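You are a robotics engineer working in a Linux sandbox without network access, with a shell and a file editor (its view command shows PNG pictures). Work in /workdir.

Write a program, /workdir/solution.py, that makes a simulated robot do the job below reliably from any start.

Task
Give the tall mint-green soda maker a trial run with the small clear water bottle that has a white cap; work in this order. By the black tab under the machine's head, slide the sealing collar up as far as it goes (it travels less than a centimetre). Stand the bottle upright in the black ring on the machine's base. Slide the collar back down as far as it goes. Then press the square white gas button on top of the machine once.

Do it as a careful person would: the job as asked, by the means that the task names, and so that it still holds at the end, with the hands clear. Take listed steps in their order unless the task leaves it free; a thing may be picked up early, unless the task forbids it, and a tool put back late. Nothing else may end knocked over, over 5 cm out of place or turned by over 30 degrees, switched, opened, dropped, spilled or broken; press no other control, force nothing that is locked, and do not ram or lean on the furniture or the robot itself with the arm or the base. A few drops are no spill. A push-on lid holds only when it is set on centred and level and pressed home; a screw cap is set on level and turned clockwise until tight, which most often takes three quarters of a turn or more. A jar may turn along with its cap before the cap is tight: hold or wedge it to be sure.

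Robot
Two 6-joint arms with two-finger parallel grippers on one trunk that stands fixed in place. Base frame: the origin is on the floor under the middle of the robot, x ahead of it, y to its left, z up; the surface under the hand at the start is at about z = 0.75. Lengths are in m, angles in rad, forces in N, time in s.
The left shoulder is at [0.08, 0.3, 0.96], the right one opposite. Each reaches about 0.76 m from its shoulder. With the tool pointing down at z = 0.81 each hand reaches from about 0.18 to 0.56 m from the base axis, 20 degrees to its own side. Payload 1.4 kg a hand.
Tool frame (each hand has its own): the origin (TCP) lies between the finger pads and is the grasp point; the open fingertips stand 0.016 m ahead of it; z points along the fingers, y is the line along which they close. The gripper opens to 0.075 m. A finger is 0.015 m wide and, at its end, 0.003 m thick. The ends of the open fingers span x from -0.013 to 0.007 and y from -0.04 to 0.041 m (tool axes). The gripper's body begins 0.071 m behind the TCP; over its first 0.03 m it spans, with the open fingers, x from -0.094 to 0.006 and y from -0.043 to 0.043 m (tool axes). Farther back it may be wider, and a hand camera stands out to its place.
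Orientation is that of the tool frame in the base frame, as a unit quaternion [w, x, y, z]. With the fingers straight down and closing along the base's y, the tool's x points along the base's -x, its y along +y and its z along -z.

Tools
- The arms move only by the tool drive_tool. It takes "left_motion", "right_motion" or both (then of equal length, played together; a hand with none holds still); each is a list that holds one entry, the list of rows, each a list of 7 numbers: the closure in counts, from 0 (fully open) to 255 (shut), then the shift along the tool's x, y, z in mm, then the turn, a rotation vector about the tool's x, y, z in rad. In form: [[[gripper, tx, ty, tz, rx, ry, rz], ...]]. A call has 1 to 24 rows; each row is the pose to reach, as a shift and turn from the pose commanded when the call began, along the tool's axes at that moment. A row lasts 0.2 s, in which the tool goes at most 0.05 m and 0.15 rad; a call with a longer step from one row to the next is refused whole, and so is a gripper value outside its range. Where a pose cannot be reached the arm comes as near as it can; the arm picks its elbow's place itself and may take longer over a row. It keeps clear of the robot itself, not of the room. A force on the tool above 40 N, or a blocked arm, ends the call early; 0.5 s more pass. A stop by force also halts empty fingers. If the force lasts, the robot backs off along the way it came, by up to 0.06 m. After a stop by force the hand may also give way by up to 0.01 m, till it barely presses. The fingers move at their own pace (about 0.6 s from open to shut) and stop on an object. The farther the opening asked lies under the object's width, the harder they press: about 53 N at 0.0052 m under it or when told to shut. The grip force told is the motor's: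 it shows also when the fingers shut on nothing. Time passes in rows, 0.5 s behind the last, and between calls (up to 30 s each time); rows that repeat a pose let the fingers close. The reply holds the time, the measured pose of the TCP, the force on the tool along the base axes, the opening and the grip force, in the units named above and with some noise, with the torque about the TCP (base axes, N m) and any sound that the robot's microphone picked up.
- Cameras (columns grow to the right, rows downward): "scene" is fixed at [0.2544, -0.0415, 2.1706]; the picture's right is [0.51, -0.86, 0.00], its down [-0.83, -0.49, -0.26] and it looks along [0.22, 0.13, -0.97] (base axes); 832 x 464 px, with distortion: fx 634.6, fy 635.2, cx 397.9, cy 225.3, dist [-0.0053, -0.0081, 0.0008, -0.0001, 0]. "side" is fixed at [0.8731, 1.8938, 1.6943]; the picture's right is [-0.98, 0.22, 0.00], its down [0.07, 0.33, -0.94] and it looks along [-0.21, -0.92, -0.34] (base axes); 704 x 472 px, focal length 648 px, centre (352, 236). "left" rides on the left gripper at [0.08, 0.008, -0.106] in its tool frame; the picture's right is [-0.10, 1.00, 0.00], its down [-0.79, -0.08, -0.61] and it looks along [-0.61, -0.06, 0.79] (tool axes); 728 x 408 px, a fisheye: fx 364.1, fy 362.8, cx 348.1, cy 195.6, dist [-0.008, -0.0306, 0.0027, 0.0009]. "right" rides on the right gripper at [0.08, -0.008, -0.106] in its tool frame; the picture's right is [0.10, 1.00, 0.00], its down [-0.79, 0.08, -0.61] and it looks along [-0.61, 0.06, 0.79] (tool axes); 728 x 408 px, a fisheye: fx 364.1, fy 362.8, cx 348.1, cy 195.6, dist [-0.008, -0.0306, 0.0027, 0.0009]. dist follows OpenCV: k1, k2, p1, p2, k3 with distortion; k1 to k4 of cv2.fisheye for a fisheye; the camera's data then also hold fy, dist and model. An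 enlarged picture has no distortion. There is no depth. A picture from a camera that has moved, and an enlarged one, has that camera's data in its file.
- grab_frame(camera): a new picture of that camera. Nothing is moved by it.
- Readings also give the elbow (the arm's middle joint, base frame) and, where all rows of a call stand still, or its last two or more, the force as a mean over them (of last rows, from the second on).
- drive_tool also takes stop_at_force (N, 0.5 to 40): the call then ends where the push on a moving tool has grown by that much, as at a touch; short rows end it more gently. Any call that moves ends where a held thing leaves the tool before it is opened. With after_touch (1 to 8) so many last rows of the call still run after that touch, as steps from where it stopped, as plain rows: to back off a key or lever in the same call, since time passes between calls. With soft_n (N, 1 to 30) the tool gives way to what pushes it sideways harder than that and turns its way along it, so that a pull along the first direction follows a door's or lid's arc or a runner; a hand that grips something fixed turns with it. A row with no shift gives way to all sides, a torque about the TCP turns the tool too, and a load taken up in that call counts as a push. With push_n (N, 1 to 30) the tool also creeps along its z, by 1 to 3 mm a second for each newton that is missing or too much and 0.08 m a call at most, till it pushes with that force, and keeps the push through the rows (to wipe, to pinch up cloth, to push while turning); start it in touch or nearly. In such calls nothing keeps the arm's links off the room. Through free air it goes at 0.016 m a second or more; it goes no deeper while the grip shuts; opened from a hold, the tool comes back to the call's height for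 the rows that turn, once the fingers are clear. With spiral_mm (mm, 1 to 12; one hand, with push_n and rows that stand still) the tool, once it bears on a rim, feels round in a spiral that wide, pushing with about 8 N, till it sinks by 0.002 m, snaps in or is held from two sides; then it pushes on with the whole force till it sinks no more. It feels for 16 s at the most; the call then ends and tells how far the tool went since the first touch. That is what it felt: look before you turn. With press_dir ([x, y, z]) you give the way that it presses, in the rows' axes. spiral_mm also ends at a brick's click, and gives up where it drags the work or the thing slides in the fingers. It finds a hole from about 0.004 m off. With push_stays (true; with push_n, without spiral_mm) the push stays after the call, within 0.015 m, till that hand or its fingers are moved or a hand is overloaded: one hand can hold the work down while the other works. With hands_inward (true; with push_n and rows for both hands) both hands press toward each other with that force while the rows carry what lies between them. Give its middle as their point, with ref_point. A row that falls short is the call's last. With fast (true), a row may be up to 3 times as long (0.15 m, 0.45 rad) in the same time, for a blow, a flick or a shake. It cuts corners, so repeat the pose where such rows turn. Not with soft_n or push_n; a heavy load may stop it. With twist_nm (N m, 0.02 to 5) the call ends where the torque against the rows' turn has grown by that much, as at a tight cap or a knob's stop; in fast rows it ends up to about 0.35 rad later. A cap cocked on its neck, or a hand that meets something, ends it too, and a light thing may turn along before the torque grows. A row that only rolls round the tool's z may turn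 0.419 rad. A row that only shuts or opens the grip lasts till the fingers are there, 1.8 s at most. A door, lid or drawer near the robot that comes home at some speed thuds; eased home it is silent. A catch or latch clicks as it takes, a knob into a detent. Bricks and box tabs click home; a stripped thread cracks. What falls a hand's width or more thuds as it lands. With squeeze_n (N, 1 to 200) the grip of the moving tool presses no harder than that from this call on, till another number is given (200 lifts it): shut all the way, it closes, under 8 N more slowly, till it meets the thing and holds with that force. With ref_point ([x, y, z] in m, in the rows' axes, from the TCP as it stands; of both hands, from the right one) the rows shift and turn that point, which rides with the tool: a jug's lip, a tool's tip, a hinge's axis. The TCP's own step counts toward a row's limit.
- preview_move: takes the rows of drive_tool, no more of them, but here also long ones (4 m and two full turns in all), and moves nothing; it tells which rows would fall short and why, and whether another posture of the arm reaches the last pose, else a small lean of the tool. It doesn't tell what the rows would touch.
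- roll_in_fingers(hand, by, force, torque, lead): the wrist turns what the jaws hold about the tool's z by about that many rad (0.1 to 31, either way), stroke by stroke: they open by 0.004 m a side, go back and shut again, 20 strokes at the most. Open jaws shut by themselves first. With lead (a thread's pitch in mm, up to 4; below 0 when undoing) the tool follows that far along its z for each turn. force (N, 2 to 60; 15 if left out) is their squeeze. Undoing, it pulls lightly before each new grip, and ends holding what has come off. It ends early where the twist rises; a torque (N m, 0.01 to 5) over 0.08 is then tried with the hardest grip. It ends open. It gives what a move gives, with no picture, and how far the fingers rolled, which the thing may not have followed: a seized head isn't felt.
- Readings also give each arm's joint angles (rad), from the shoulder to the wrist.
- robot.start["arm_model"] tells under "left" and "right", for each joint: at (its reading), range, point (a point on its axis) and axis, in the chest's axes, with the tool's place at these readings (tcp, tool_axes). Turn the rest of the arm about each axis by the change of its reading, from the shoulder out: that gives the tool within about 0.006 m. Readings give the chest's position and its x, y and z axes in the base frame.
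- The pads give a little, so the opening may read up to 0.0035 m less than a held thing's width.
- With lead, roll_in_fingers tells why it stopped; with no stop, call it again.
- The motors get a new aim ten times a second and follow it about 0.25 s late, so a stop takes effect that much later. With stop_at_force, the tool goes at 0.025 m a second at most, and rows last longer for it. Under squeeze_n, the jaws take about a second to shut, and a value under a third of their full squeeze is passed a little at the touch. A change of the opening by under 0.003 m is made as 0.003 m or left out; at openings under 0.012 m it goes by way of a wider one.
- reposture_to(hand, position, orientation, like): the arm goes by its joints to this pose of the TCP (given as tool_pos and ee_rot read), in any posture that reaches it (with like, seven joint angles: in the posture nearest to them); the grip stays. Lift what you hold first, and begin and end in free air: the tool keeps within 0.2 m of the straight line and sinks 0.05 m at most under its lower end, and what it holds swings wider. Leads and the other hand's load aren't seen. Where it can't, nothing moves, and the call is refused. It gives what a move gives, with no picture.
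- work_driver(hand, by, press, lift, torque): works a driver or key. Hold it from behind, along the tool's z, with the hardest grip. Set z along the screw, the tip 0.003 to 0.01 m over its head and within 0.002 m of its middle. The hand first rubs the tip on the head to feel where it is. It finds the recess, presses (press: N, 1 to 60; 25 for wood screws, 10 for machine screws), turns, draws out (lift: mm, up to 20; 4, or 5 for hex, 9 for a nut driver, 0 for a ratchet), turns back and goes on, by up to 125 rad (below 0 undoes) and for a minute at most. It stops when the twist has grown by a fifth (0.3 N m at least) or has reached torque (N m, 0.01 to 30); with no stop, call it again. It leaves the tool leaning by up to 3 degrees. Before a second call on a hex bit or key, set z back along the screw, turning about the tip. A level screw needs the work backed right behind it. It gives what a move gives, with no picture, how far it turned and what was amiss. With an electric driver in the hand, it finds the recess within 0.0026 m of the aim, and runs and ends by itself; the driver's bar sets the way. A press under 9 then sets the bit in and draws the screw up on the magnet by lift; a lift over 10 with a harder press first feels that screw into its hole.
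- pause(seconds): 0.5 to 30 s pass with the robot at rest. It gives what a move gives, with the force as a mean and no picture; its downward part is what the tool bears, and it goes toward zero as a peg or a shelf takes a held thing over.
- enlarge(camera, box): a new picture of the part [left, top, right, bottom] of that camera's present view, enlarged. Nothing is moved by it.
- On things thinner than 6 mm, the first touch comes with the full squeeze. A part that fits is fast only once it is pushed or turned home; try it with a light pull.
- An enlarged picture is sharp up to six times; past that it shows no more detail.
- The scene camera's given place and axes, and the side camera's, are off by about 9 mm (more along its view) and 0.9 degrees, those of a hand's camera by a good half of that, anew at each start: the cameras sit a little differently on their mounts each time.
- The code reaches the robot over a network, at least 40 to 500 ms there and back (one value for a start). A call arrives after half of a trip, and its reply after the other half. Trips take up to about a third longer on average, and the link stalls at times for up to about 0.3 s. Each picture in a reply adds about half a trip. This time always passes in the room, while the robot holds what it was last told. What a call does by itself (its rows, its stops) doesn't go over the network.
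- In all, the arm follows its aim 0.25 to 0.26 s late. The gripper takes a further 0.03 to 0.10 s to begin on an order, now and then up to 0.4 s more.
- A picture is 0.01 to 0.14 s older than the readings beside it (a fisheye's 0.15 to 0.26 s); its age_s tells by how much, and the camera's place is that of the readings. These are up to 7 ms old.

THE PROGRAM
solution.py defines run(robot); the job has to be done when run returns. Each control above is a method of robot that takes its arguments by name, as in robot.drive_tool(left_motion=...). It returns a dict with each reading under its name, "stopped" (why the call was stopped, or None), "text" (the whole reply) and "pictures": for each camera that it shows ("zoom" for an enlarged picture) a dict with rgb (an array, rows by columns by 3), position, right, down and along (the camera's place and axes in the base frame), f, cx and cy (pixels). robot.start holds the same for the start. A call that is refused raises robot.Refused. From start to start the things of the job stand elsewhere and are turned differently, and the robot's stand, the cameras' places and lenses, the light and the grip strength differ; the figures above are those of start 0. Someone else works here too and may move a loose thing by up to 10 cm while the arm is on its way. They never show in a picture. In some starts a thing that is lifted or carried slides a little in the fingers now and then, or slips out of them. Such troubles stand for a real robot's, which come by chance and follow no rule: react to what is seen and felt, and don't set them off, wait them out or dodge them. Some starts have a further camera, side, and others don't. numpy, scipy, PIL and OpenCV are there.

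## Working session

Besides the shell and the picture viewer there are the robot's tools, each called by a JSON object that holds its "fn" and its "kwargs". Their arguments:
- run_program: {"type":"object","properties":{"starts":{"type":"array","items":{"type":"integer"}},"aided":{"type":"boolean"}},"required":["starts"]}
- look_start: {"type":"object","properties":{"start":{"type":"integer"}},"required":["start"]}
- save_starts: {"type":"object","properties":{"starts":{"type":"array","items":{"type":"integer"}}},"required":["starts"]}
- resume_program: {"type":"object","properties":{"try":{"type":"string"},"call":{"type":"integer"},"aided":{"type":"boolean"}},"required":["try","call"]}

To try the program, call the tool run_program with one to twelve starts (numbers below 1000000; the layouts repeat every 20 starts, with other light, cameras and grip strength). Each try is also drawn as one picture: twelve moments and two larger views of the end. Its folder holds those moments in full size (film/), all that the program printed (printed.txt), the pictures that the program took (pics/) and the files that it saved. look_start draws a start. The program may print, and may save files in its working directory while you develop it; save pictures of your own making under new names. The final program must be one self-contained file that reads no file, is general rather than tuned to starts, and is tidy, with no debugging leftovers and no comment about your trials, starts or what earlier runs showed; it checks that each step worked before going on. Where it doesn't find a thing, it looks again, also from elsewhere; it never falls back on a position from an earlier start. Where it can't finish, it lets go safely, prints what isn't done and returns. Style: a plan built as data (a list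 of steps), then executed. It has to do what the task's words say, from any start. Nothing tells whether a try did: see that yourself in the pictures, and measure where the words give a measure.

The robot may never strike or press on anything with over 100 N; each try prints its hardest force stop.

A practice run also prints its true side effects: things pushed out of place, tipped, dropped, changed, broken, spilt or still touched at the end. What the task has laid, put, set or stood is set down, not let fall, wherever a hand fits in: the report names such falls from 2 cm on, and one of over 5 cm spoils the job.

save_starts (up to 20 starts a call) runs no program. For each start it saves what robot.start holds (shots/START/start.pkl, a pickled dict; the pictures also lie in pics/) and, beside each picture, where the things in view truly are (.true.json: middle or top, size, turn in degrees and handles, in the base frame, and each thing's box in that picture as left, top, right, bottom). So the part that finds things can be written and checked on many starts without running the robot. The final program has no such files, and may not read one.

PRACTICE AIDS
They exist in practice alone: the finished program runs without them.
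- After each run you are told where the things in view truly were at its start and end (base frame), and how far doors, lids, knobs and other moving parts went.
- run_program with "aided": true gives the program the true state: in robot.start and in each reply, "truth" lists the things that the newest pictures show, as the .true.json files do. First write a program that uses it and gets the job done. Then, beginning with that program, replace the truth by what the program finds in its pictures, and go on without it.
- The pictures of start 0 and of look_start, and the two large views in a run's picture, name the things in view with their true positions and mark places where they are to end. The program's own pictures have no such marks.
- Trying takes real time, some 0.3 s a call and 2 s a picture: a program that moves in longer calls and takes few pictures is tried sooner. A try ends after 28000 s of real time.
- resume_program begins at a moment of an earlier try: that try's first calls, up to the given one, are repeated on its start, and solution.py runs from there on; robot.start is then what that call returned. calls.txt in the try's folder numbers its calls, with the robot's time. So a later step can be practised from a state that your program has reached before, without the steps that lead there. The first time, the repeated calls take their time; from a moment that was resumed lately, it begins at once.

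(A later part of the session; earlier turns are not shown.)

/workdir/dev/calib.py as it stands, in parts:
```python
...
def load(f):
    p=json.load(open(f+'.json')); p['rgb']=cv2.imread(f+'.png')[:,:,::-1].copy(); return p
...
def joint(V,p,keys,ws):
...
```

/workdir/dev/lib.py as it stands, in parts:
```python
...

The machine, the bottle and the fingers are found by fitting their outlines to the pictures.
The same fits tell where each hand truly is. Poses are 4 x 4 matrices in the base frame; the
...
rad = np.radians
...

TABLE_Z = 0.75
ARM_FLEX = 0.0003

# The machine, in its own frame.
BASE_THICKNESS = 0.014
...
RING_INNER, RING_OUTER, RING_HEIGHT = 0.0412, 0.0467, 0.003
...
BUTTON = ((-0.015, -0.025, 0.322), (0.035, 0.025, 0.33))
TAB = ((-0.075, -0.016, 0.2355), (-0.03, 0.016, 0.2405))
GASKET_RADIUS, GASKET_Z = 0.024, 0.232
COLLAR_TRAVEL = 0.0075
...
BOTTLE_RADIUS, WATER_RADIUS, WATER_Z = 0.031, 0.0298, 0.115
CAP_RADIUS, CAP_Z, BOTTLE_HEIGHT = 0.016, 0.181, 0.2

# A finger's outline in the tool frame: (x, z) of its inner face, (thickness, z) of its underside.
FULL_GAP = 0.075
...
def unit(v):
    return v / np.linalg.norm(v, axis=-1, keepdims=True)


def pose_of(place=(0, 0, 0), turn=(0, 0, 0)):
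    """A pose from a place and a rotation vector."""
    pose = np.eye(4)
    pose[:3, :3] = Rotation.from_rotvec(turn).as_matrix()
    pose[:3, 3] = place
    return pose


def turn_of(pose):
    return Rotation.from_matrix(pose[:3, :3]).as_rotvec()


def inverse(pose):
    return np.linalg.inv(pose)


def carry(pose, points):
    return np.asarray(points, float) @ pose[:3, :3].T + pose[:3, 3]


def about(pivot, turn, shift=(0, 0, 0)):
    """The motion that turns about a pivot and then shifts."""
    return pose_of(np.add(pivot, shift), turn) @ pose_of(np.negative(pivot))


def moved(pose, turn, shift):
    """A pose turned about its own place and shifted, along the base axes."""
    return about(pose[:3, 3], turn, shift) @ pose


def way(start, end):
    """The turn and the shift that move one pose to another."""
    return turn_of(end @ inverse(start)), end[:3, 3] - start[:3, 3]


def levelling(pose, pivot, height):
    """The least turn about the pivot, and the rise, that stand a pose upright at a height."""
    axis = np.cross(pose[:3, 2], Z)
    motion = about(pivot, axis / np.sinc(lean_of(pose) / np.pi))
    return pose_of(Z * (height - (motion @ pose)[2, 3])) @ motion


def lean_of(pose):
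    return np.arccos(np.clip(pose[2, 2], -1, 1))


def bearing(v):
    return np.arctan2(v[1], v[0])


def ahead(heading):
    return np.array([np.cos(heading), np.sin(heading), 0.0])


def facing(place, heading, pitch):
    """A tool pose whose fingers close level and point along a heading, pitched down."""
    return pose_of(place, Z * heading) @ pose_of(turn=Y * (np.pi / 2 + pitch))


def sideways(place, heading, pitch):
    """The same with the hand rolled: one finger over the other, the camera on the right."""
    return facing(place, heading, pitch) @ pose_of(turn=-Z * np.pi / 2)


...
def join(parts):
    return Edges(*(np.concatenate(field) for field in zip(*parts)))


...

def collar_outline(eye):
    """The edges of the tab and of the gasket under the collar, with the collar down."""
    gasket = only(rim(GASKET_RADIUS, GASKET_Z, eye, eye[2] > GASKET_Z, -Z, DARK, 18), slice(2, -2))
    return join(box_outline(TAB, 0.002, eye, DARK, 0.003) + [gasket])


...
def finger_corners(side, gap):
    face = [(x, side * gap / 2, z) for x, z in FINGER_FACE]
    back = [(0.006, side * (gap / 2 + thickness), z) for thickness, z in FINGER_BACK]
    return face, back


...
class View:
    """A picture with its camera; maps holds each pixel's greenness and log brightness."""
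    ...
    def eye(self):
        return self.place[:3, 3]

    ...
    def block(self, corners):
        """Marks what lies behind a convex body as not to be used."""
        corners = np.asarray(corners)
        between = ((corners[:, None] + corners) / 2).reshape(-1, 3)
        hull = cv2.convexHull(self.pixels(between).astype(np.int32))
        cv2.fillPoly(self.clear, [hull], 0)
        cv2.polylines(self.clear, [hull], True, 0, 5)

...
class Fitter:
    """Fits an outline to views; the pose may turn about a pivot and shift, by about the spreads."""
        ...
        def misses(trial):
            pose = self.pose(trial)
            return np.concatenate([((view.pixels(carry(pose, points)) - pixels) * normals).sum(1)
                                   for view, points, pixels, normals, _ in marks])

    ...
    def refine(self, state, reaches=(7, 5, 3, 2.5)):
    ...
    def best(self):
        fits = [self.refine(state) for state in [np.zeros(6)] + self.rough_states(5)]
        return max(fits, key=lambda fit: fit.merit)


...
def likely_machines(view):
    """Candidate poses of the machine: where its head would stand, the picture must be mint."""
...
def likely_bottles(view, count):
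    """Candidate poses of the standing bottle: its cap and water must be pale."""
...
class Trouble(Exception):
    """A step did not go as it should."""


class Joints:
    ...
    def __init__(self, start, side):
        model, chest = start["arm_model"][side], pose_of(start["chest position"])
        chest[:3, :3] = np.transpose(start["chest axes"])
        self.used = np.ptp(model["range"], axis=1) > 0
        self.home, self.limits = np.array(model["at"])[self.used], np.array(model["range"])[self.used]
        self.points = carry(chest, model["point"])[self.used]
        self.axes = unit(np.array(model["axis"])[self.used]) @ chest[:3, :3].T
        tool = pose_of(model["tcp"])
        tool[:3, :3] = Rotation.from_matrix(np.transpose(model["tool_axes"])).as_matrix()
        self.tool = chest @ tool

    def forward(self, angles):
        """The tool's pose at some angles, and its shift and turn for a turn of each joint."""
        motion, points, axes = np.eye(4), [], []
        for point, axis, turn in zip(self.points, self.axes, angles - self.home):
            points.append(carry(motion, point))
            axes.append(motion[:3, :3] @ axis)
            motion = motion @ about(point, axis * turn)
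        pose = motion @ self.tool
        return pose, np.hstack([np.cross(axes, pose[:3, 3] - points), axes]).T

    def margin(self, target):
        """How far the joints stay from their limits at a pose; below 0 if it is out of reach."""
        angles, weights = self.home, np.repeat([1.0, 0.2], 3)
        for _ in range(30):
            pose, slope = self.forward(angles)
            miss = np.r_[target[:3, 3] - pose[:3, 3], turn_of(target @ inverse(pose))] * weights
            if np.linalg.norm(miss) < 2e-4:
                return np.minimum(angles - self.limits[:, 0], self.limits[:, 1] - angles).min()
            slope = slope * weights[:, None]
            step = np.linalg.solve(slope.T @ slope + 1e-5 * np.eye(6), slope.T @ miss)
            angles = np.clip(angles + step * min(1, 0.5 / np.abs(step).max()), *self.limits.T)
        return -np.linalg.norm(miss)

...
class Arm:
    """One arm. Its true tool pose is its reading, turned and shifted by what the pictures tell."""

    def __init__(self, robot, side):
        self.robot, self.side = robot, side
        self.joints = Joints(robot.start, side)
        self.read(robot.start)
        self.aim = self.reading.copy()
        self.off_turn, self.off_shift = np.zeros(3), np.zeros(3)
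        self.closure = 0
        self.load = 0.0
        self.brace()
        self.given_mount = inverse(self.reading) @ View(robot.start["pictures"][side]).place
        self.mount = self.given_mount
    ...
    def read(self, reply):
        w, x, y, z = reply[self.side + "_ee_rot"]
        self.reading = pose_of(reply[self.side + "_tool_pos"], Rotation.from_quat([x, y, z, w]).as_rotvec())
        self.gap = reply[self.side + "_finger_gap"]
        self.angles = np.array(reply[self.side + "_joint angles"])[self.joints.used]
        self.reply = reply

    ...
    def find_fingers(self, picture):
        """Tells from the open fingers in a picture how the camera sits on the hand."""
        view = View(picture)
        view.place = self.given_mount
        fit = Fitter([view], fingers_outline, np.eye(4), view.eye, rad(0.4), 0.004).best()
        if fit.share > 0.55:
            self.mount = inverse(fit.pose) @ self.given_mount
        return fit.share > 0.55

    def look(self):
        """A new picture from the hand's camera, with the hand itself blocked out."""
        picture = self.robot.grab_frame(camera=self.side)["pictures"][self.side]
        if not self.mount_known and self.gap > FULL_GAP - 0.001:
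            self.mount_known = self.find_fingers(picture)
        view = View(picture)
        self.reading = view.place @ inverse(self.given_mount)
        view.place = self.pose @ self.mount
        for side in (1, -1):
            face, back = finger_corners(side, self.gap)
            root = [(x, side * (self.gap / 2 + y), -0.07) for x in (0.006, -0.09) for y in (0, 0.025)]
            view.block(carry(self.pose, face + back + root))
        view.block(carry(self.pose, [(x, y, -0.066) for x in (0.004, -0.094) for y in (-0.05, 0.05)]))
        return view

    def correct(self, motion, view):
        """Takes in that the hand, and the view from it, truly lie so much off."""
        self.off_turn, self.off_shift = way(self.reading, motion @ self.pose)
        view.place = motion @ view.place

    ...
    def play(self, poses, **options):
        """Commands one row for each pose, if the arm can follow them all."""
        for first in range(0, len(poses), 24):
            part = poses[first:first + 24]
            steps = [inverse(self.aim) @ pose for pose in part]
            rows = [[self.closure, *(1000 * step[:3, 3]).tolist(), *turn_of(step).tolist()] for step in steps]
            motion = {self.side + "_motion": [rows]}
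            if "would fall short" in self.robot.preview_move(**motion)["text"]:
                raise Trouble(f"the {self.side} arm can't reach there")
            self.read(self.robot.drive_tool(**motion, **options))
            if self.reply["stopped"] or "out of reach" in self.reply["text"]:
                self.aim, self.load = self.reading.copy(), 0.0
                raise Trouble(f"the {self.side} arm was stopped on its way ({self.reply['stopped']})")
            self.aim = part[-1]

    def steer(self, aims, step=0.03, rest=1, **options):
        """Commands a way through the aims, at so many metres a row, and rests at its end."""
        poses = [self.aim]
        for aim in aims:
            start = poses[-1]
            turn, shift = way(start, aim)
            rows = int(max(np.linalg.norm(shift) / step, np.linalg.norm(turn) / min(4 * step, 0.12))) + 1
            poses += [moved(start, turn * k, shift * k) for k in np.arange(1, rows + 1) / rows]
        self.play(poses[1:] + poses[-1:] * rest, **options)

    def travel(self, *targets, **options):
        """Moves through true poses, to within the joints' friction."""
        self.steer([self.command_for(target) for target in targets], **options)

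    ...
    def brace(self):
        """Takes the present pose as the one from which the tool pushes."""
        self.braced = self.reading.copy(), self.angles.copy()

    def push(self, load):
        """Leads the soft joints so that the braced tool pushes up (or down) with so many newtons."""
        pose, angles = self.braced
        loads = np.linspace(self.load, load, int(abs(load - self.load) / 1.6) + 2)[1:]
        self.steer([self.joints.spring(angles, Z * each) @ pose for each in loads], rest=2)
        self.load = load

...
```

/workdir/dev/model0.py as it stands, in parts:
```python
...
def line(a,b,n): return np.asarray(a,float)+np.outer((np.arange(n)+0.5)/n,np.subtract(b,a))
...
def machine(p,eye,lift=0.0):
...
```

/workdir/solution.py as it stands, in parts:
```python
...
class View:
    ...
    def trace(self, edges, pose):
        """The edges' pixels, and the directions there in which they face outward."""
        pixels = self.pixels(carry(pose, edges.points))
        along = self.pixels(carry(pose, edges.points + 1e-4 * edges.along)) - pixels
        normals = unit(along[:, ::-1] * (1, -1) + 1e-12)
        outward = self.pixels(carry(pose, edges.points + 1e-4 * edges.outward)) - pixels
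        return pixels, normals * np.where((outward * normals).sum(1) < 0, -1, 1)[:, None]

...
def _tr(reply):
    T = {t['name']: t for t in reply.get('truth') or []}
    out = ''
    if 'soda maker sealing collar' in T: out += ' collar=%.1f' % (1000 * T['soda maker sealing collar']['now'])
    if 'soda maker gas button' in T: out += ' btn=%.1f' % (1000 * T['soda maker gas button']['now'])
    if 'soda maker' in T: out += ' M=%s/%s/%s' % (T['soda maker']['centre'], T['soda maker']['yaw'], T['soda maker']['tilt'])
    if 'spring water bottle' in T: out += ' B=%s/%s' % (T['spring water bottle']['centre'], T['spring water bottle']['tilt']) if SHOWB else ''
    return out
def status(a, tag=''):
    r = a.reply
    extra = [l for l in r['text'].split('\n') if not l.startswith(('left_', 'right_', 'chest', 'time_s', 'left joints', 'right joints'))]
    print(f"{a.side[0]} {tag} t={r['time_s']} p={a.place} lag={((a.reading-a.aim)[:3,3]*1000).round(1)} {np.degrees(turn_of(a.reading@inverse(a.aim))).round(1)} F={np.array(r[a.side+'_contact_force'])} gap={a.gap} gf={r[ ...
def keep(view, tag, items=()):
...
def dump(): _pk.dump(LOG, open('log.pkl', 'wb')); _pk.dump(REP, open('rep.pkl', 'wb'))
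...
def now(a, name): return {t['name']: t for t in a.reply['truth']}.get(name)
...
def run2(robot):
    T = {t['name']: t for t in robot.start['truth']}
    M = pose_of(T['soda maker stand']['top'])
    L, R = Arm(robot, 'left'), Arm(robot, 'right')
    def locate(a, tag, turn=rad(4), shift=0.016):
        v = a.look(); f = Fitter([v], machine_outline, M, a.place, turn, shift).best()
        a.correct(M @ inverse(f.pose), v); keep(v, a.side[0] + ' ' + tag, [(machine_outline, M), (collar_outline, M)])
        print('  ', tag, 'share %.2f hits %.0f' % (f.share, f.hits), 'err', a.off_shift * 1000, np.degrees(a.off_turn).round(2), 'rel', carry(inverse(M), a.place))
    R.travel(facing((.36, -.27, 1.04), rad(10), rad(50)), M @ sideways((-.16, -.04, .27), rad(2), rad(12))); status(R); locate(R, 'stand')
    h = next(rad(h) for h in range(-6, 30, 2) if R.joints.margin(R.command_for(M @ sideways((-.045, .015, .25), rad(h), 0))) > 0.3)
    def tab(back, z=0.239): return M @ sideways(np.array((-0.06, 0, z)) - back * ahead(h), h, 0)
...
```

```bash
cd /workdir/dev; cp b_arm.py b_arm_old.py
python3 - <<'E'
s=open('a_vision.py').read()
s=s.replace("TAB = ((-0.075, -0.016, 0.2355), (-0.03, 0.016, 0.2405))","TAB = ((-0.075, -0.016, 0.2365), (-0.03, 0.016, 0.2415))")
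s=s.replace("GASKET_RADIUS, GASKET_Z = 0.024, 0.232","GASKET_RADIUS, GASKET_Z = 0.024, 0.233")
s=s.replace("TABLE_Z = 0.75\nARM_FLEX = 0.0003\n","TABLE_Z = 0.75\n")
s=s.replace("CAP_RADIUS, CAP_Z, BOTTLE_HEIGHT = 0.016, 0.181, 0.2\n","CAP_RADIUS, CAP_Z, BOTTLE_HEIGHT = 0.016, 0.181, 0.2\nBOTTLE_WEIGHT = 3.3\n")
open('a_vision.py','w').write(s)
E
cat > b_arm.py <<'E'


# ---------------------------------------------------------------- arms

class Trouble(Exception):
    """A step did not go as it should."""


class Joints:
    """An arm's chain of soft joints, from the robot's model of it."""

    STIFFNESS = np.array([80.0, 80.0, 80.0, 10.0, 10.0, 10.0])

    def __init__(self, start, side):
        model, chest = start["arm_model"][side], pose_of(start["chest position"])
        chest[:3, :3] = np.transpose(start["chest axes"])
        used = np.ptp(model["range"], axis=1) > 0
        self.home, self.limits = np.array(model["at"])[used], np.array(model["range"])[used]
        self.points = carry(chest, model["point"])[used]
        self.axes = unit(np.array(model["axis"])[used]) @ chest[:3, :3].T
        tool = pose_of(model["tcp"])
        tool[:3, :3] = Rotation.from_matrix(np.transpose(model["tool_axes"])).as_matrix()
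        self.tool = chest @ tool

    def forward(self, angles):
        """The tool's pose at some angles, and its shift and turn for a turn of each joint."""
        motion, points, axes = np.eye(4), [], []
        for point, axis, turn in zip(self.points, self.axes, angles - self.home):
            points.append(carry(motion, point))
            axes.append(motion[:3, :3] @ axis)
            motion = motion @ about(point, axis * turn)
        pose = motion @ self.tool
        return pose, np.hstack([np.cross(axes, pose[:3, 3] - points), axes]).T

    def solve(self, target):
        """The angles that bring the tool nearest to a pose, and by how much it misses."""
        angles, weights = self.home, np.repeat([1.0, 0.2], 3)
        for _ in range(30):
            pose, slope = self.forward(angles)
            miss = np.r_[target[:3, 3] - pose[:3, 3], turn_of(target @ inverse(pose))] * weights
            if np.linalg.norm(miss) < 2e-5:
                return angles, 0.0
            slope = slope * weights[:, None]
            step = np.linalg.solve(slope.T @ slope + 1e-5 * np.eye(6), slope.T @ miss)
            angles = np.clip(angles + step * min(1, 0.5 / np.abs(step).max()), *self.limits.T)
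        return angles, np.linalg.norm(miss)

    def angles(self, target):
        return self.solve(target)[0]

    def margin(self, target):
        """How far the joints stay from their limits at a pose; below 0 if it is out of reach."""
        angles, miss = self.solve(target)
        return -miss or np.minimum(angles - self.limits[:, 0], self.limits[:, 1] - angles).min()

    def bend(self, angles, load):
        """How far each joint gives when the tool pushes up with so many newtons."""
        return load * self.forward(angles)[1][2] / self.STIFFNESS

    def command(self, goal, load, drag=0.0):
        """The command under which the tool stays at a goal, with a load and the joints' drag."""
        angles = self.angles(goal)
        led = self.forward(angles + self.bend(angles, load) + drag)[0]
        return led @ inverse(self.forward(angles)[0]) @ goal


class Arm:
    """One arm. Its true tool pose is its reading, turned and shifted by what the pictures tell.

    load is the upward force that the tool is to exert; exits lists the (gap, pose) pairs by
    which the hand can leave the place where it is.
    """

    def __init__(self, robot, side, team):
        self.robot, self.side, self.team = robot, side, team
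        self.joints = Joints(robot.start, side)
        self.read(robot.start)
        self.aim = self.braced = self.reading
        self.off_turn, self.off_shift = np.zeros(3), np.zeros(3)
        self.friction = np.zeros(6)
        self.closure, self.load, self.clicks, self.exits = 0, 0.0, 0, []
        self.mount = self.given_mount = inverse(self.reading) @ View(robot.start["pictures"][side]).place
        self.mount_known = self.find_fingers(robot.start["pictures"][side])

    @property
    def pose(self):
        return moved(self.reading, self.off_turn, self.off_shift)

    @property
    def place(self):
        return self.pose[:3, 3]

    def as_read(self, target):
        return moved(target, -self.off_turn, -self.off_shift)

    def read(self, reply):
        w, x, y, z = reply[self.side + "_ee_rot"]
        self.reading = pose_of(reply[self.side + "_tool_pos"], Rotation.from_quat([x, y, z, w]).as_rotvec())
        self.gap = reply[self.side + "_finger_gap"]

    def find_fingers(self, picture):
        """Tells from the open fingers in a picture how the camera sits on the hand."""
        view = View(picture)
        view.place = self.given_mount
        fit = Fitter([view], fingers_outline, np.eye(4), view.eye, rad(0.4), 0.004).best()
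        if fit.share > 0.55:
            self.mount = inverse(fit.pose) @ self.given_mount
        return fit.share > 0.55

    def look(self):
        """A new picture from the hand's camera, with the hand itself blocked out."""
        picture = self.robot.grab_frame(camera=self.side)["pictures"][self.side]
        if not self.mount_known and self.gap > FULL_GAP - 0.001:
            self.mount_known = self.find_fingers(picture)
        view = View(picture)
        self.reading = view.place @ inverse(self.given_mount)
        view.place = self.pose @ self.mount
        for side in (1, -1):
            face, back = finger_corners(side, self.gap)
            root = [(x, side * (self.gap / 2 + y), -0.07) for x in (0.006, -0.09) for y in (0, 0.025)]
            view.block(carry(self.pose, face + back + root))
        view.block(carry(self.pose, [(x, y, -0.066) for x in (0.004, -0.094) for y in (-0.05, 0.05)]))
        return view

    def correct(self, motion, view):
        """Takes in that the hand, and the view from it, truly lie so much off."""
        self.off_turn, self.off_shift = way(self.reading, motion @ self.pose)
        view.place = motion @ view.place

    def rows(self, commands):
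        steps = [inverse(self.aim) @ command for command in commands]
        rows = [[self.closure, *(1000 * step[:3, 3]).tolist(), *turn_of(step).tolist()] for step in steps]
        return {self.side + "_motion": [rows]}

    def follows(self, commands):
        return "would fall short" not in self.robot.preview_move(**self.rows(commands))["text"]

    def reaches(self, *targets):
        """Whether the arm could pass through true poses, clear of the rest of the robot."""
        return self.follows([self.as_read(target) for target in targets])

    def margin(self, *targets):
        return min(self.joints.margin(self.as_read(target)) for target in targets)

    def play(self, commands, **options):
        """Sends one row for each command, if the arm can follow them all."""
        for first in range(0, len(commands), 24):
            part = commands[first:first + 24]
            if not self.follows(part):
                raise Trouble(f"the {self.side} arm can't reach there")
            reply = self.robot.drive_tool(**self.rows(part), **options)
            self.aim = part[-1]
            self.clicks += any(line.startswith("heard") and "click" in line for line in reply["text"].splitlines())
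            for arm in self.team:
                arm.read(reply)
            if reply["stopped"] or "out of reach" in reply["text"]:
                for arm in self.team:
                    arm.stay()
                raise Trouble(f"the {self.side} arm was stopped on its way ({reply['stopped']})")

    def stay(self):
        """Sets the command, which a stop has changed, to the pose that the tool has now."""
        self.aim, self.load = self.reading, 0.0
        x, y, z, w = Rotation.from_matrix(self.aim[:3, :3]).as_quat().tolist()
        try:
            self.read(self.robot.reposture_to(hand=self.side, position=self.aim[:3, 3].tolist(),
                                              orientation=[w, x, y, z]))
        except self.robot.Refused:
            print(f"The {self.side} arm goes on from where it stopped.")

    def steer(self, aims, step=0.03, rest=1, **options):
        """Commands a way through the aims, at so many metres a row, and rests at its end."""
        commands = [self.aim]
        for aim in aims:
            start = commands[-1]
            turn, shift = way(start, aim)
            rows = int(max(np.linalg.norm(shift) / step, np.linalg.norm(turn) / min(4 * step, 0.12))) + 1
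            commands += [moved(start, turn * k, shift * k) for k in np.arange(1, rows + 1) / rows]
        self.play(commands[1:] + commands[-1:] * rest, **options)

    def travel(self, *targets, step=0.03):
        """Moves through true poses, to within the joints' friction."""
        before = self.joints.angles(self.reading)
        self.steer([self.joints.command(self.as_read(target), self.load) for target in targets], step)
        self.note_friction(before)

    def drag(self):
        """How far each joint trails its command, beyond what the load bends it."""
        angles = self.joints.angles(self.reading)
        return self.joints.angles(self.aim) - angles - self.joints.bend(angles, self.load)

    def note_friction(self, before):
        drag = np.minimum(np.abs(self.drag()), 0.05)
        turned = np.abs(self.joints.angles(self.reading) - before) > 0.003
        self.friction = np.maximum(np.where(turned, (self.friction + drag) / 2, self.friction), drag)

    def nudge(self, target, step=0.012):
        """Moves to a true pose nearby, leading each joint by its friction."""
        goal, before = self.as_read(target), self.joints.angles(self.reading)
        lack, drag = self.joints.angles(goal) - before, self.drag()
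        ways = np.sign(lack)
        drag = np.where(np.abs(lack) < 0.0015, drag, ways * np.maximum(ways * drag, 0.7 * self.friction))
        self.steer([self.joints.command(goal, self.load, np.clip(drag, -0.1, 0.1))], step)
        self.note_friction(before)

    def settle(self, target, tolerance=0.002, step=0.012):
        """Nudges until the tool is at a true pose."""
        for _ in range(6):
            turn, shift = way(self.pose, target)
            if np.linalg.norm(shift) < tolerance and np.linalg.norm(turn) < 6 * tolerance:
                return
            self.nudge(target, step)
        if np.linalg.norm(way(self.pose, target)[1]) > tolerance + 0.006:
            raise Trouble(f"the {self.side} hand doesn't get to its place")

    def grip(self, gap, rest=3, **options):
        closure = int(round(255 * (1 - gap / FULL_GAP)))
        if closure != self.closure:
            self.closure = closure
            self.steer([], rest=rest, **options)

    def brace(self):
        """Takes the present pose as the one from which the tool pushes."""
        self.braced = self.reading

    def push(self, load):
        """Leads the soft joints so that the braced tool pushes up (or down) with so many newtons."""
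        loads = np.linspace(self.load, load, int(abs(load - self.load) / 1.6) + 2)[1:]
        self.steer([self.joints.command(self.braced, each) for each in loads], rest=2)
        self.load = load

    def ease(self):
        """Takes off the push, where the tool has got to."""
        if self.load:
            self.brace()
            self.push(0.0)

    def leave(self):
        """Lets go and follows the exits."""
        self.ease()
        while self.exits:
            gap, pose = self.exits[0]
            self.grip(gap)
            if np.linalg.norm(pose[:3, 3] - self.place) < 0.1:
                self.nudge(pose)
            else:
                self.travel(pose)
            del self.exits[0]
        self.grip(FULL_GAP)
E
cat > c_job.py <<'E'


# ---------------------------------------------------------------- the job

# How far a hand may be off when it looks: turn and shift.
WIDE, FAIR, FINE = (rad(4), 0.016), (rad(1.8), 0.006), (rad(1), 0.003)

LOOKOUT = facing((0.33, -0.3, 1.04), rad(28), rad(58))
TAB_MIDDLE = np.array([-0.06, 0.0, 0.239])
GRASP_HEIGHT, GRASP_DEPTH, CARRY_HEIGHT = 0.095, 0.008, 0.016
BOTTLE_SQUEEZE, TAB_SQUEEZE, MOST_PUSH = 22, 50, 32


def backed(pose, back, rise=0.0):
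    """A tool pose drawn back level, against its heading, and raised."""
    return pose_of(Z * rise - back * ahead(bearing(pose[:3, 2]))) @ pose


def grasp_pose(foot, heading, pitch):
    return facing(foot + Z * GRASP_HEIGHT + GRASP_DEPTH * ahead(heading), heading, pitch)


def above(grasp):
    """The pose over a grasp from which the hand sees the bottle and can come down behind it."""
    heading = bearing(grasp[:3, 2])
    return facing(backed(grasp, 0.12, 0.16)[:3, 3], heading, rad(58))


def fit_bottle(view, guess, lean, shift):
    return Fitter([view], bottle_outline, guess, carry(guess, Z * GRASP_HEIGHT), (lean, lean, 1e-4), shift).best()


class Job:
    """What is known of the things, and the steps that act on them."""

    def __init__(self, robot):
        self.robot, self.arms = robot, []
        self.arms += [Arm(robot, side, self.arms) for side in ("left", "right")]
        self.left, self.right = self.arms
        self.machine = self.scene_place = None
        self.bottle = self.held = None
        self.collar_height = 0.0

    # ------------------------------------------------------------ looking

    def scene_view(self):
        view = View(self.robot.grab_frame(camera="scene")["pictures"]["scene"])
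        if self.scene_place is not None:
            view.place = self.scene_place
        return view

    def find_machine(self):
        view = self.scene_view()
        fits = [Fitter([view], machine_outline, guess, carry(guess, Z * 0.15), rad([1, 1, 5]), 0.01).best()
                for guess in likely_machines(view)]
        fits = [fit for fit in fits if fit.share > 0.44]
        if not fits:
            raise Trouble("the soda maker isn't seen")
        pose = max(fits, key=lambda fit: fit.merit).pose
        motion = levelling(pose, view.eye, TABLE_Z + BASE_THICKNESS)
        self.machine, self.scene_place = motion @ pose, motion @ view.place

    def align(self, arm, view, spread):
        """Tells from the machine in a view where the hand truly is; False if it doesn't show."""
        fit = Fitter([view], machine_outline, self.machine, arm.place, *spread).best()
        if fit.share > 0.42 and fit.hits > 45:
            arm.correct(self.machine @ inverse(fit.pose), view)
            return True
        return False

    def locate(self, arm, spread):
        view = arm.look()
        if not self.align(arm, view, spread) and not self.align(arm, view, WIDE):
            raise Trouble(f"the {arm.side} hand doesn't see the soda maker where it was")
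        return view

    def measure_collar(self, view):
        """How far the collar stands above its lowest place."""
        fits = [Fitter([view], collar_outline, self.machine @ pose_of(Z * height), view.eye, 1e-4,
                       (0.001, 0.001, 0.0015)).refine(np.zeros(6), (4, 3, 2.5))
                for height in np.linspace(0, COLLAR_TRAVEL, 3)]
        fit = max(fits, key=lambda fit: fit.hits)
        if fit.share < 0.25:
            raise Trouble("the collar's tab isn't seen")
        self.collar_height = carry(inverse(self.machine), fit.pose[:3, 3])[2]

    def find_bottle(self):
        """Searches the table in the views from above and from the right hand."""
        self.right.travel(LOOKOUT)
        views = [self.scene_view(), self.locate(self.right, WIDE)]
        trials = []
        for guess in [guess for view in views for guess in likely_bottles(view, 4)]:
            trials.append([Fitter([view], bottle_outline, guess, guess[:3, 3], rad(0.3), (0.006, 0.006, 0.001))
                           .refine(np.zeros(6), (6, 4, 3, 2.5)) for view in views])
        fits = max(trials, key=lambda fits: sum(fit.share for fit in fits), default=[])
        if sum(fit.share for fit in fits) < 0.7:
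            raise Trouble("no standing bottle is seen")
        self.bottle = pose_of([*max(fits, key=lambda fit: fit.share).pose[:2, 3], TABLE_Z])

    # ------------------------------------------------------------ pushing

    def push_till_click(self, arm, sign, clicks, holder=None):
        """Pushes up or down, harder and harder, until the arm has heard one more click."""
        arm.brace()
        for force in range(3, MOST_PUSH, 2):
            clicked = arm.clicks > clicks
            if holder and force - 6 > -holder.load:
                holder.push(6 - force)
            if not (clicked and force > 20):
                arm.push(sign * force)
            if clicked:
                return
        if arm.clicks == clicks:
            raise Trouble(f"it doesn't give way to {MOST_PUSH} N")

    # ------------------------------------------------------------ the collar

    def hold_base(self):
        """Sets the left fingertips in the ring, so that the machine can't tip backward."""
        left = self.left
        hold = self.machine @ sideways((-0.012, 0.02, 0.007), rad(-55), rad(33))
        far, low, over = backed(hold, 0.15, 0.125), backed(hold, 0.07, 0.04), backed(hold, 0, 0.02)
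        left.travel(far)
        self.locate(left, WIDE)
        left.exits = [(0.0, low), (0.0, far)]
        left.travel(low)
        left.grip(0.0, squeeze_n=30)
        self.locate(left, FAIR)
        left.exits.insert(0, (0.0, over))
        left.settle(over, 0.004)
        left.nudge(hold, 0.008)
        left.brace()
        left.push(-5)

    def face_tab(self):
        """Brings the right hand in front of the tab; gives the pose in which to pinch it."""
        right = self.right
        standoff = self.machine @ sideways((-0.16, -0.04, 0.27), rad(6), rad(12))
        right.travel(LOOKOUT, standoff)
        right.exits = [(FULL_GAP, standoff), (FULL_GAP, LOOKOUT)]
        self.locate(right, WIDE)
        for heading in rad(np.arange(-6, 40, 3)):
            pinch = self.machine @ sideways(TAB_MIDDLE, heading, 0)
            beyond = pose_of(self.machine[:3, :3] @ (0.015, 0.02, 0.01)) @ pinch
            if right.margin(beyond) > 0.3 and right.reaches(backed(beyond, 0.07), beyond):
                right.travel(backed(pinch, 0.055))
                self.measure_collar(self.locate(right, FAIR))
                return pose_of(Z * self.collar_height) @ pinch
        raise Trouble("the tab is out of reach")

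    def slide_collar(self, height):
        right, up = self.right, height > 0
        if up:
            self.hold_base()
        pinch, clicks = self.face_tab(), right.clicks
        right.grip(0.034)
        right.settle(backed(pinch, 0.04), 0.004)
        right.exits.insert(0, (0.03, backed(pinch, 0.055)))
        right.settle(pinch, 0.004)
        right.grip(0.0, rest=6, squeeze_n=TAB_SQUEEZE)
        if not 0.003 < right.gap < 0.008:
            raise Trouble("the fingers missed the tab")
        self.push_till_click(right, 1 if up else -1, clicks, self.left if up else None)
        right.ease()
        right.exits, exits = [(0.03, backed(right.pose, 0.055))], right.exits[1:]
        right.leave()
        right.exits = exits
        self.measure_collar(self.locate(right, FAIR))
        if abs(self.collar_height - height) > 0.0025:
            raise Trouble("the collar isn't at the end of its travel")

    # ------------------------------------------------------------ the bottle

    def ring_pose(self, pitch):
        heading = turn_of(self.machine)[2] + rad(47)
        return grasp_pose(self.machine[:3, 3], heading, pitch)

    def plan_grasp(self):
        """The heading and pitch in which the right arm takes the bottle most easily."""
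        foot = self.bottle[:3, 3]
        radial = bearing(foot - self.right.joints.points[0])
        choices = [(rad(turn), rad(pitch)) for turn in (0, 12, 24, 36, 48, 60) for pitch in (15, 20, 10, 6)]

        def ease(choice):
            grasp = grasp_pose(foot, radial + choice[0], choice[1])
            room = self.right.margin(above(grasp), backed(grasp, 0.11, 0.03), backed(grasp, -0.008, 0.03), grasp)
            return min(room, 0.25) - (room <= 0) - 0.1 * choice[0] - 0.8 * abs(choice[1] - rad(15))

        turn, pitch = max(choices, key=ease)
        if ease((turn, pitch)) < -0.9:
            raise Trouble("the bottle is out of reach")
        return radial + turn, pitch

    def sight_bottle(self, spread):
        """Looks from the right hand and notes where the bottle stands now."""
        view = self.right.look()
        aligned = self.align(self.right, view, spread)
        if aligned:
            fit = fit_bottle(view, self.bottle, rad(0.5), (0.008, 0.008, 0.002))
        else:
            fit = Fitter([view], bottle_outline, self.bottle, self.right.place, *spread).best()
        if fit.share < 0.4:
            raise Trouble("the bottle isn't where it was")
        if aligned:
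            self.bottle = pose_of([*carry(fit.pose, Z * GRASP_HEIGHT)[:2], self.bottle[2, 3]])
        else:
            self.right.correct(self.bottle @ inverse(fit.pose), view)

    def take_bottle(self):
        right = self.right
        heading, pitch = self.plan_grasp()

        def grasp():
            return grasp_pose(self.bottle[:3, 3], heading, pitch)

        right.travel(above(grasp()))
        right.exits = [(FULL_GAP, above(grasp())), (FULL_GAP, LOOKOUT)]
        self.sight_bottle(FAIR)
        right.travel(backed(grasp(), 0.11, 0.03))
        right.exits.insert(0, (FULL_GAP, backed(grasp(), 0.11, 0.03)))
        self.sight_bottle(FAIR)
        right.settle(backed(grasp(), 0.07), 0.003)
        right.exits.insert(0, (FULL_GAP, backed(grasp(), 0.07)))
        self.sight_bottle(FINE)
        right.settle(backed(grasp(), 0.042))
        right.settle(grasp())
        self.sight_bottle(FINE)
        right.grip(0.0, rest=6, squeeze_n=BOTTLE_SQUEEZE)
        if not 0.05 < right.gap < 0.066:
            raise Trouble("the fingers missed the bottle")
        self.held = inverse(right.pose) @ self.bottle
        return heading, pitch

    def holding(self, near, foot):
        """The tool pose, near another, in which the held bottle is upright with its foot at a place."""
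        bottle = near @ self.held
        upright = levelling(bottle, bottle[:3, 3], foot[2])
        return pose_of([*(foot - bottle[:3, 3])[:2], 0]) @ upright @ near

    def watch_bottle(self, guess):
        """The bottle's pose as the left hand's camera sees it beside the machine."""
        fit = fit_bottle(self.locate(self.left, FINE), guess, rad(3), 0.008)
        if fit.share < 0.4:
            raise Trouble("the bottle isn't seen at the machine")
        return fit.pose

    def bring_to(self, near, foot, tolerance):
        """Moves the held bottle until the left hand sees it upright with its foot at a place."""
        for _ in range(5):
            self.right.settle(self.holding(near, foot), tolerance / 2)
            bottle = self.watch_bottle(self.right.pose @ self.held)
            self.held = inverse(self.right.pose) @ bottle
            if np.linalg.norm(bottle[:3, 3] - foot) < tolerance and lean_of(bottle) < 8 * tolerance:
                return
        raise Trouble("the bottle doesn't stay straight in the fingers")

    def stand_bottle(self):
        left, right, ring = self.left, self.right, self.machine[:3, 3]
        left.travel(self.machine @ backed(facing(Z * 0.14, rad(-65), rad(52)), 0.15))
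        self.locate(left, WIDE)
        self.find_bottle()
        heading, pitch = self.take_bottle()
        right.brace()
        right.push(BOTTLE_WEIGHT)
        over = ring + Z * CARRY_HEIGHT
        right.settle(self.holding(right.pose, [*self.bottle[:2, 3], over[2]]), 0.004)
        place = self.ring_pose(pitch)
        gate = backed(place, 0.14)
        before = over + gate[:3, 3] - place[:3, 3]
        right.travel(self.holding(gate, before), step=0.015)
        self.bring_to(gate, before, 0.005)
        self.bring_to(place, over, 0.0035)
        right.settle(self.holding(place, ring + Z * 0.005))
        right.brace()
        right.push(-1.5)
        self.watch_bottle(pose_of(ring))
        place = right.pose
        right.exits = [(FULL_GAP, backed(place, 0.07)), (FULL_GAP, backed(place, 0.13, 0.03)),
                       (FULL_GAP, above(backed(place, 0.04))), (FULL_GAP, LOOKOUT)]
        self.held = None
        right.leave()
        bottle = self.watch_bottle(pose_of(ring))
        if np.linalg.norm(bottle[:2, 3] - ring[:2]) > RING_INNER - BOTTLE_RADIUS or lean_of(bottle) > rad(2.5):
            raise Trouble("the bottle doesn't stand in the ring")

    # ------------------------------------------------------------ the button

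    def press_button(self):
        left, heading = self.left, rad(-52)
        top = np.array([0.01, 0.0, BUTTON[1][2]]) - 0.016 * ahead(heading)
        touch = self.machine @ sideways(top + Z * 0.008, heading, rad(14))
        standoff, hover = backed(touch, 0.1, 0.04), backed(touch, 0, 0.02)
        left.travel(backed(touch, 0.16, -0.05), standoff)
        left.exits = [(0.0, backed(touch, 0.18, 0.04))]
        self.locate(left, WIDE)
        left.grip(0.0, squeeze_n=30)
        clicks = left.clicks
        left.nudge(backed(touch, 0.03, 0.03), 0.02)
        self.locate(left, FAIR)
        left.exits.insert(0, (0.0, backed(touch, 0, 0.03)))
        left.settle(hover, 0.004)
        left.nudge(touch, 0.006)
        self.push_till_click(left, -1, clicks)


Step = namedtuple("Step", "name action arguments tries")

PLAN = [
    Step("find the soda maker", Job.find_machine, (), 1),
    Step("slide the collar up", Job.slide_collar, (COLLAR_TRAVEL,), 1),
    Step("stand the bottle in the ring", Job.stand_bottle, (), 1),
    Step("slide the collar down", Job.slide_collar, (0.0,), 1),
    Step("press the gas button", Job.press_button, (), 1),
]


def run(robot):
    job = Job(robot)
    for number, step in enumerate(PLAN):
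        try:
            step.action(job, *step.arguments)
        except (Trouble, robot.Refused) as trouble:
            print(f"Trouble: {step.name}: {trouble}")
            return
        job.right.leave()
        job.left.leave()
        print("Done:", step.name)
E
cat > x_hooks.py <<'E'


# ================================================================ development hooks
import pickle as _pk, sys as _sys, time as _time
np.set_printoptions(precision=4, suppress=True, linewidth=220)
LOG, LINES, TRUTH, STATE = [], [], {}, dict(t=0)
def _say(*a): LINES.append(' '.join(str(x) for x in a))
def _caller():
    f, names = _sys._getframe(2), []
    while f:
        if f.f_code.co_name in vars(Job) or f.f_code.co_name in ('nudge', 'travel', 'push', 'grip', 'leave', 'settle'): names.append(f.f_code.co_name)
        f = f.f_back
    return '/'.join(names[:3][::-1])
def _truth():
    out = ''
    T = TRUTH
    if 'soda maker sealing collar' in T: out += ' col=%.1f' % (1000 * T['soda maker sealing collar']['now'])
    if 'soda maker gas button' in T and T['soda maker gas button']['now'] > 1e-4: out += ' btn=%.1f' % (1000 * T['soda maker gas button']['now'])
    if 'soda maker stand' in T:
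        c = np.array(T['soda maker stand']['top']); out += ' M=%s' % c
        if 'spring water bottle' in T: b = T['spring water bottle']; out += ' B=%s/%s' % (((np.array(b['centre']) - c - Z * .1) * 1000).round(), b['tilt'])
    return out
class _Robot:
    def __init__(self, robot): self._r = robot; self.start = robot.start; self.Refused = robot.Refused; self._note(robot.start)
    def _note(self, r):
        if r.get('truth'): TRUTH.update({t['name']: t for t in r['truth']})
        if 'time_s' in r: STATE['t'] = r['time_s']
        if 'left_tool_pos' in r: STATE['reply'] = {k: v for k, v in r.items() if k != 'pictures'}
    def __getattr__(self, name):
        def call(**kw):
            r = getattr(self._r, name)(**kw); self._note(r); STATE['calls'] = STATE.get('calls', 0) + 1
            if name == 'preview_move' and 'would fall short' in r['text']: _say('   preview:', r['text'][:260].replace('\n', ' | '))
            if name not in ('preview_move', 'grab_frame', 'enlarge'):
                extra = [l for l in r['text'].split('\n') if not l.startswith(('left_', 'right_', 'chest', 'time_s', 'left joints', 'right joints', 'stops so far'))]
                if extra: _say('   !!', name, extra)
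            return r
        return call
def _rel(p):
    M = STATE['job'].machine
    return (carry(inverse(M), p) * 1000).round(1) if M is not None else p
def _wrap_move(name):
    plain = getattr(Arm, name)
    def f(self, *a, **k):
        try: return plain(self, *a, **k)
        finally:
            r = STATE['reply']; miss = ''
            if name in ('nudge', 'travel'):
                t, s = way(a[-1] if name == 'travel' else a[0], self.pose); miss = 'miss %s %.1f' % ((s * 1000).round(1), np.degrees(np.linalg.norm(t)))
                miss += ' drag %s' % (self.drag() * 1000).round().astype(int)
            elif name == 'push': miss = 'load %.1f rise %.1f' % (a[0], 1000 * (self.reading[2, 3] - self.braced[2, 3]))
            _say('#%d' % STATE.get('calls', 0), '%.0f' % STATE['t'], self.side[0], _caller(), name, _rel(self.place), miss, 'F', np.array(r[self.side + '_contact_force']).round(), 'gap', self.gap, _truth())
    setattr(Arm, name, f)
for _n in ('nudge', 'travel', 'push', 'grip'): _wrap_move(_n)
def _keep(view, tag):
    view.log = dict(tag=tag, rgb=view.rgb, place=view.place.copy(), place0=view.place.copy(), focal=view.focal, centre=view.centre, fisheye=view.fisheye, dist=view.dist, clear=view.clear, items=[], truth=dict(TRUTH), machine=STATE['job'].machine, fits=[])
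    LOG.append(view.log); return view
_look = Arm.look
def _look2(self):
    v = _keep(_look(self), self.side[0] + ' ' + _caller()); v.log['tool'] = self.pose; v.log['gap'] = self.gap; return v
Arm.look = _look2
_scene = Job.scene_view
Job.scene_view = lambda self: _keep(_scene(self), 'scene')
_correct = Arm.correct
def _correct2(self, motion, view):
    before = self.place
    _correct(self, motion, view); view.log['place'] = view.place.copy(); view.log['tool'] = self.pose
    view.log['items'] = [(o, motion @ p) for o, p in view.log['items']]
    _say('      correct', ((self.place - before) * 1000).round(1), np.degrees(turn_of(motion)).round(1), '-> err', (self.off_shift * 1000).round(1), np.degrees(self.off_turn).round(1))
Arm.correct = _correct2
_best = Fitter.best
def _best2(self):
    f = _best(self); v = self.views[0]
    if hasattr(v, 'log'):
        v.log['items'] = [i for i in v.log['items'] if i[0] != self.outline.__name__] + [(self.outline.__name__, f.pose)]
        v.log['fits'].append(dict(outline=self.outline.__name__, guess=self.guess, pivot=self.pivot, spread=self.spread, place=v.place.copy(), pose=f.pose, share=f.share))
        more = ''
        if self.outline is bottle_outline: more = 'mid %s foot %s lean %.1f %s' % (_rel(carry(f.pose, Z * .1) - Z * .1), _rel(f.pose[:3, 3]), np.degrees(lean_of(f.pose)), _truth())
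        _say('    view', len(LOG) - 1, v.log['tag'], self.outline.__name__[:-8], 'share %.2f hits %.0f' % (f.share, f.hits), more)
    return f
Fitter.best = _best2
_mc = Job.measure_collar
def _mc2(self, view):
    _mc(self, view); view.log['items'].append(('collar_outline', self.machine @ pose_of(Z * self.collar_height))); _say('      collar %.1f' % (1000 * self.collar_height), _truth())
Job.measure_collar = _mc2
_fb = Job.find_bottle
def _fb2(self):
    _fb(self); _say('      found bottle', _rel(self.bottle[:3, 3]), _truth())
Job.find_bottle = _fb2
_init = Job.__init__
def _init2(self, robot): STATE['job'] = self; _init(self, robot)
Job.__init__ = _init2
_print = print
def print(*a, **k): _say('>>>', *a); _print('%.0f' % STATE['t'], *a, **k)
_run = run
def run(robot):
    try: _run(_Robot(robot))
    finally:
        _pk.dump(LOG, open('log.pkl', 'wb')); open('trace.txt', 'w').write('\n'.join(LINES) + '\n')
E
cat > build.sh <<'E'
#!/bin/bash
# build.sh [final]
cd /workdir/dev
cat a_vision.py b_arm.py c_job.py > lib.py
if [ "$1" = final ]; then cp lib.py ../solution.py; else cat lib.py x_hooks.py $1 > ../solution.py; fi
python3 -m py_compile ../solution.py && rm -rf ../__pycache__ && echo built
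E
chmod +x build.sh; ./build.sh
cat > plan_t.py <<'E'
from lib import *
import pickle,json,time
S=pickle.load(open('/workdir/shots/0/start.pkl','rb'))
class R: start=S
job=Job(R)
print('lookout',job.right.margin(LOOKOUT))
for s in range(20):
    T={t['name']:t for t in json.load(open(f'/workdir/shots/{s}/pics/000_scene.true.json'))['things']}
    job.machine=pose_of(T['soda maker stand']['top']); job.bottle=pose_of([*T['spring water bottle']['centre'][:2],.75])
    t=time.time(); h,p=job.plan_grasp(); g=grasp_pose(job.bottle[:3,3],h,p); pl=job.ring_pose(p)
    m=lambda x:round(job.right.margin(x),2)
    print(s,job.bottle[:2,3],'h %.0f p %.0f'%(np.degrees(h),np.degrees(p)),[m(x) for x in (above(g),backed(g,.11,.03),backed(g,.07),g)],'place',[m(x) for x in (backed(pl,.14,.016),pl,backed(pl,.13,.03),above(backed(pl,.04)))],'%.1fs'%(time.time()-t))
E
python3 plan_t.py 2>&1 | sed 's/np.float64//g'
```

```text
built
lookout 0.4573478541926257
0 [ 0.606 -0.01 ] h 28 p 15 [(0.54), (0.59), (0.58), (0.78)] place [(0.71), (0.96), (0.77), (-0.0)] 0.2s
1 [ 0.571 -0.095] h 22 p 15 [(0.69), (0.45), (0.4), (0.59)] place [(0.66), (0.98), (0.73), (0.41)] 0.2s
Traceback (most recent call last):
  File "/workdir/dev/plan_t.py", line 10, in <module>
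    t=time.time(); h,p=job.plan_grasp(); g=grasp_pose(job.bottle[:3,3],h,p); pl=job.ring_pose(p)
                       ~~~~~~~~~~~~~~^^
  File "/workdir/dev/lib.py", line 909, in plan_grasp
    raise Trouble("the bottle is out of reach")
lib.Trouble: the bottle is out of reach
```

```bash
cd /workdir/dev; python3 - <<'E'
s=open('c_job.py').read()
a=s.index('def above(grasp)'); b=s.index('def fit_bottle')
s=s[:a]+s[b:]
s=s.replace("self.right.margin(above(grasp), backed(grasp, 0.11, 0.03), backed(grasp, -0.008, 0.03), grasp)","self.right.margin(backed(grasp, 0.11, 0.03), backed(grasp, 0.07), backed(grasp, -0.008, 0.03))")
s=s.replace("""        right.travel(above(grasp()))
        right.exits = [(FULL_GAP, above(grasp())), (FULL_GAP, LOOKOUT)]
        self.sight_bottle(FAIR)
        right.travel(backed(grasp(), 0.11, 0.03))
        right.exits.insert(0, (FULL_GAP, backed(grasp(), 0.11, 0.03)))
""","""        right.travel(backed(grasp(), 0.11, 0.03))
        right.exits = [(FULL_GAP, backed(grasp(), 0.11, 0.03)), (FULL_GAP, LOOKOUT)]
""")
s=s.replace("""(FULL_GAP, backed(place, 0.13, 0.03)),
                       (FULL_GAP, above(backed(place, 0.04))), (FULL_GAP, LOOKOUT)]""","""(FULL_GAP, backed(place, 0.13, 0.03)), (FULL_GAP, LOOKOUT)]""")
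open('c_job.py','w').write(s)
s=open('plan_t.py').read()
s=s.replace("above(g),","").replace(",above(backed(pl,.04))","")
open('plan_t.py','w').write(s)
E
./build.sh; python3 plan_t.py 2>&1 | sed 's/np.float64//g'
```

```text
built
lookout 0.4573478541926257
0 [ 0.606 -0.01 ] h 28 p 15 [(0.59), (0.58), (0.78)] place [(0.71), (0.96), (0.77)] 0.1s
1 [ 0.571 -0.095] h 22 p 15 [(0.45), (0.4), (0.59)] place [(0.66), (0.98), (0.73)] 0.1s
2 [ 0.775 -0.11 ] h 15 p 15 [(0.9), (0.96), (0.58)] place [(0.78), (0.89), (0.84)] 0.3s
3 [ 0.773 -0.056] h 19 p 6 [(0.65), (0.73), (0.53)] place [(0.52), (0.75), (0.58)] 0.3s
4 [ 0.522 -0.068] h 27 p 15 [(0.36), (0.32), (0.5)] place [(0.66), (0.98), (0.73)] 0.1s
5 [ 0.477 -0.158] h 43 p 15 [(0.26), (0.33), (0.42)] place [(0.61), (0.93), (0.68)] 0.2s
6 [ 0.52  -0.092] h 24 p 15 [(0.31), (0.29), (0.47)] place [(0.78), (0.89), (0.84)] 0.1s
7 [ 0.603 -0.239] h 6 p 15 [(0.44), (0.39), (0.58)] place [(0.66), (0.98), (0.73)] 0.1s
8 [ 0.702 -0.115] h 16 p 15 [(0.7), (0.72), (0.95)] place [(0.82), (0.7), (0.89)] 0.2s
9 [ 0.515 -0.041] h 30 p 15 [(0.39), (0.33), (0.52)] place [(0.61), (0.93), (0.68)] 0.1s
10 [ 0.744 -0.037] h 21 p 15 [(0.88), (0.93), (0.7)] place [(0.71), (0.96), (0.77)] 0.3s
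11 [ 0.622 -0.224] h 8 p 15 [(0.48), (0.45), (0.63)] place [(0.66), (0.98), (0.73)] 0.1s
12 [ 0.656 -0.094] h 19 p 15 [(0.61), (0.62), (0.82)] place [(0.55), (0.84), (0.63)] 0.1s
13 [ 0.529 -0.179] h 14 p 15 [(0.23), (0.23), (0.41)] place [(0.53), (0.77), (0.6)] 0.1s
14 [ 0.692 -0.069] h 20 p 15 [(0.71), (0.74), (0.97)] place [(0.61), (0.93), (0.68)] 0.2s
15 [ 0.691 -0.129] h 15 p 15 [(0.67), (0.68), (0.9)] place [(0.66), (0.98), (0.73)] 0.1s
16 [ 0.497 -0.111] h 35 p 15 [(0.25), (0.26), (0.42)] place [(0.66), (0.98), (0.73)] 0.1s
17 [ 0.709 -0.084] h 18 p 15 [(0.74), (0.77), (0.96)] place [(0.82), (0.7), (0.89)] 0.2s
18 [ 0.576 -0.211] h 10 p 15 [(0.39), (0.33), (0.52)] place [(0.53), (0.77), (0.6)] 0.1s
19 [ 0.746 -0.097] h 16 p 15 [(0.83), (0.87), (0.82)] place [(0.66), (0.98), (0.73)] 0.2s
```

```bash
cd /workdir/dev; python3 - <<'E'
s=open('c_job.py').read()
s=s.replace("""    return facing(foot + Z * GRASP_HEIGHT + GRASP_DEPTH * ahead(heading), heading, pitch)
""","""    \"\"\"A flatter hand takes the bottle higher up, which keeps its camera off the table.\"\"\"
    height = GRASP_HEIGHT + 0.1 * (GRASP_PITCH - pitch)
    return facing(foot + Z * height + GRASP_DEPTH * ahead(heading), heading, pitch)
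""")
s=s.replace("GRASP_HEIGHT, GRASP_DEPTH, CARRY_HEIGHT = 0.095, 0.008, 0.016","GRASP_HEIGHT, GRASP_DEPTH, GRASP_PITCH, CARRY_HEIGHT = 0.095, 0.008, rad(15), 0.016")
s=s.replace("abs(choice[1] - rad(15))","abs(choice[1] - GRASP_PITCH)")
open('c_job.py','w').write(s)
E
./build.sh
```

```text
built
```

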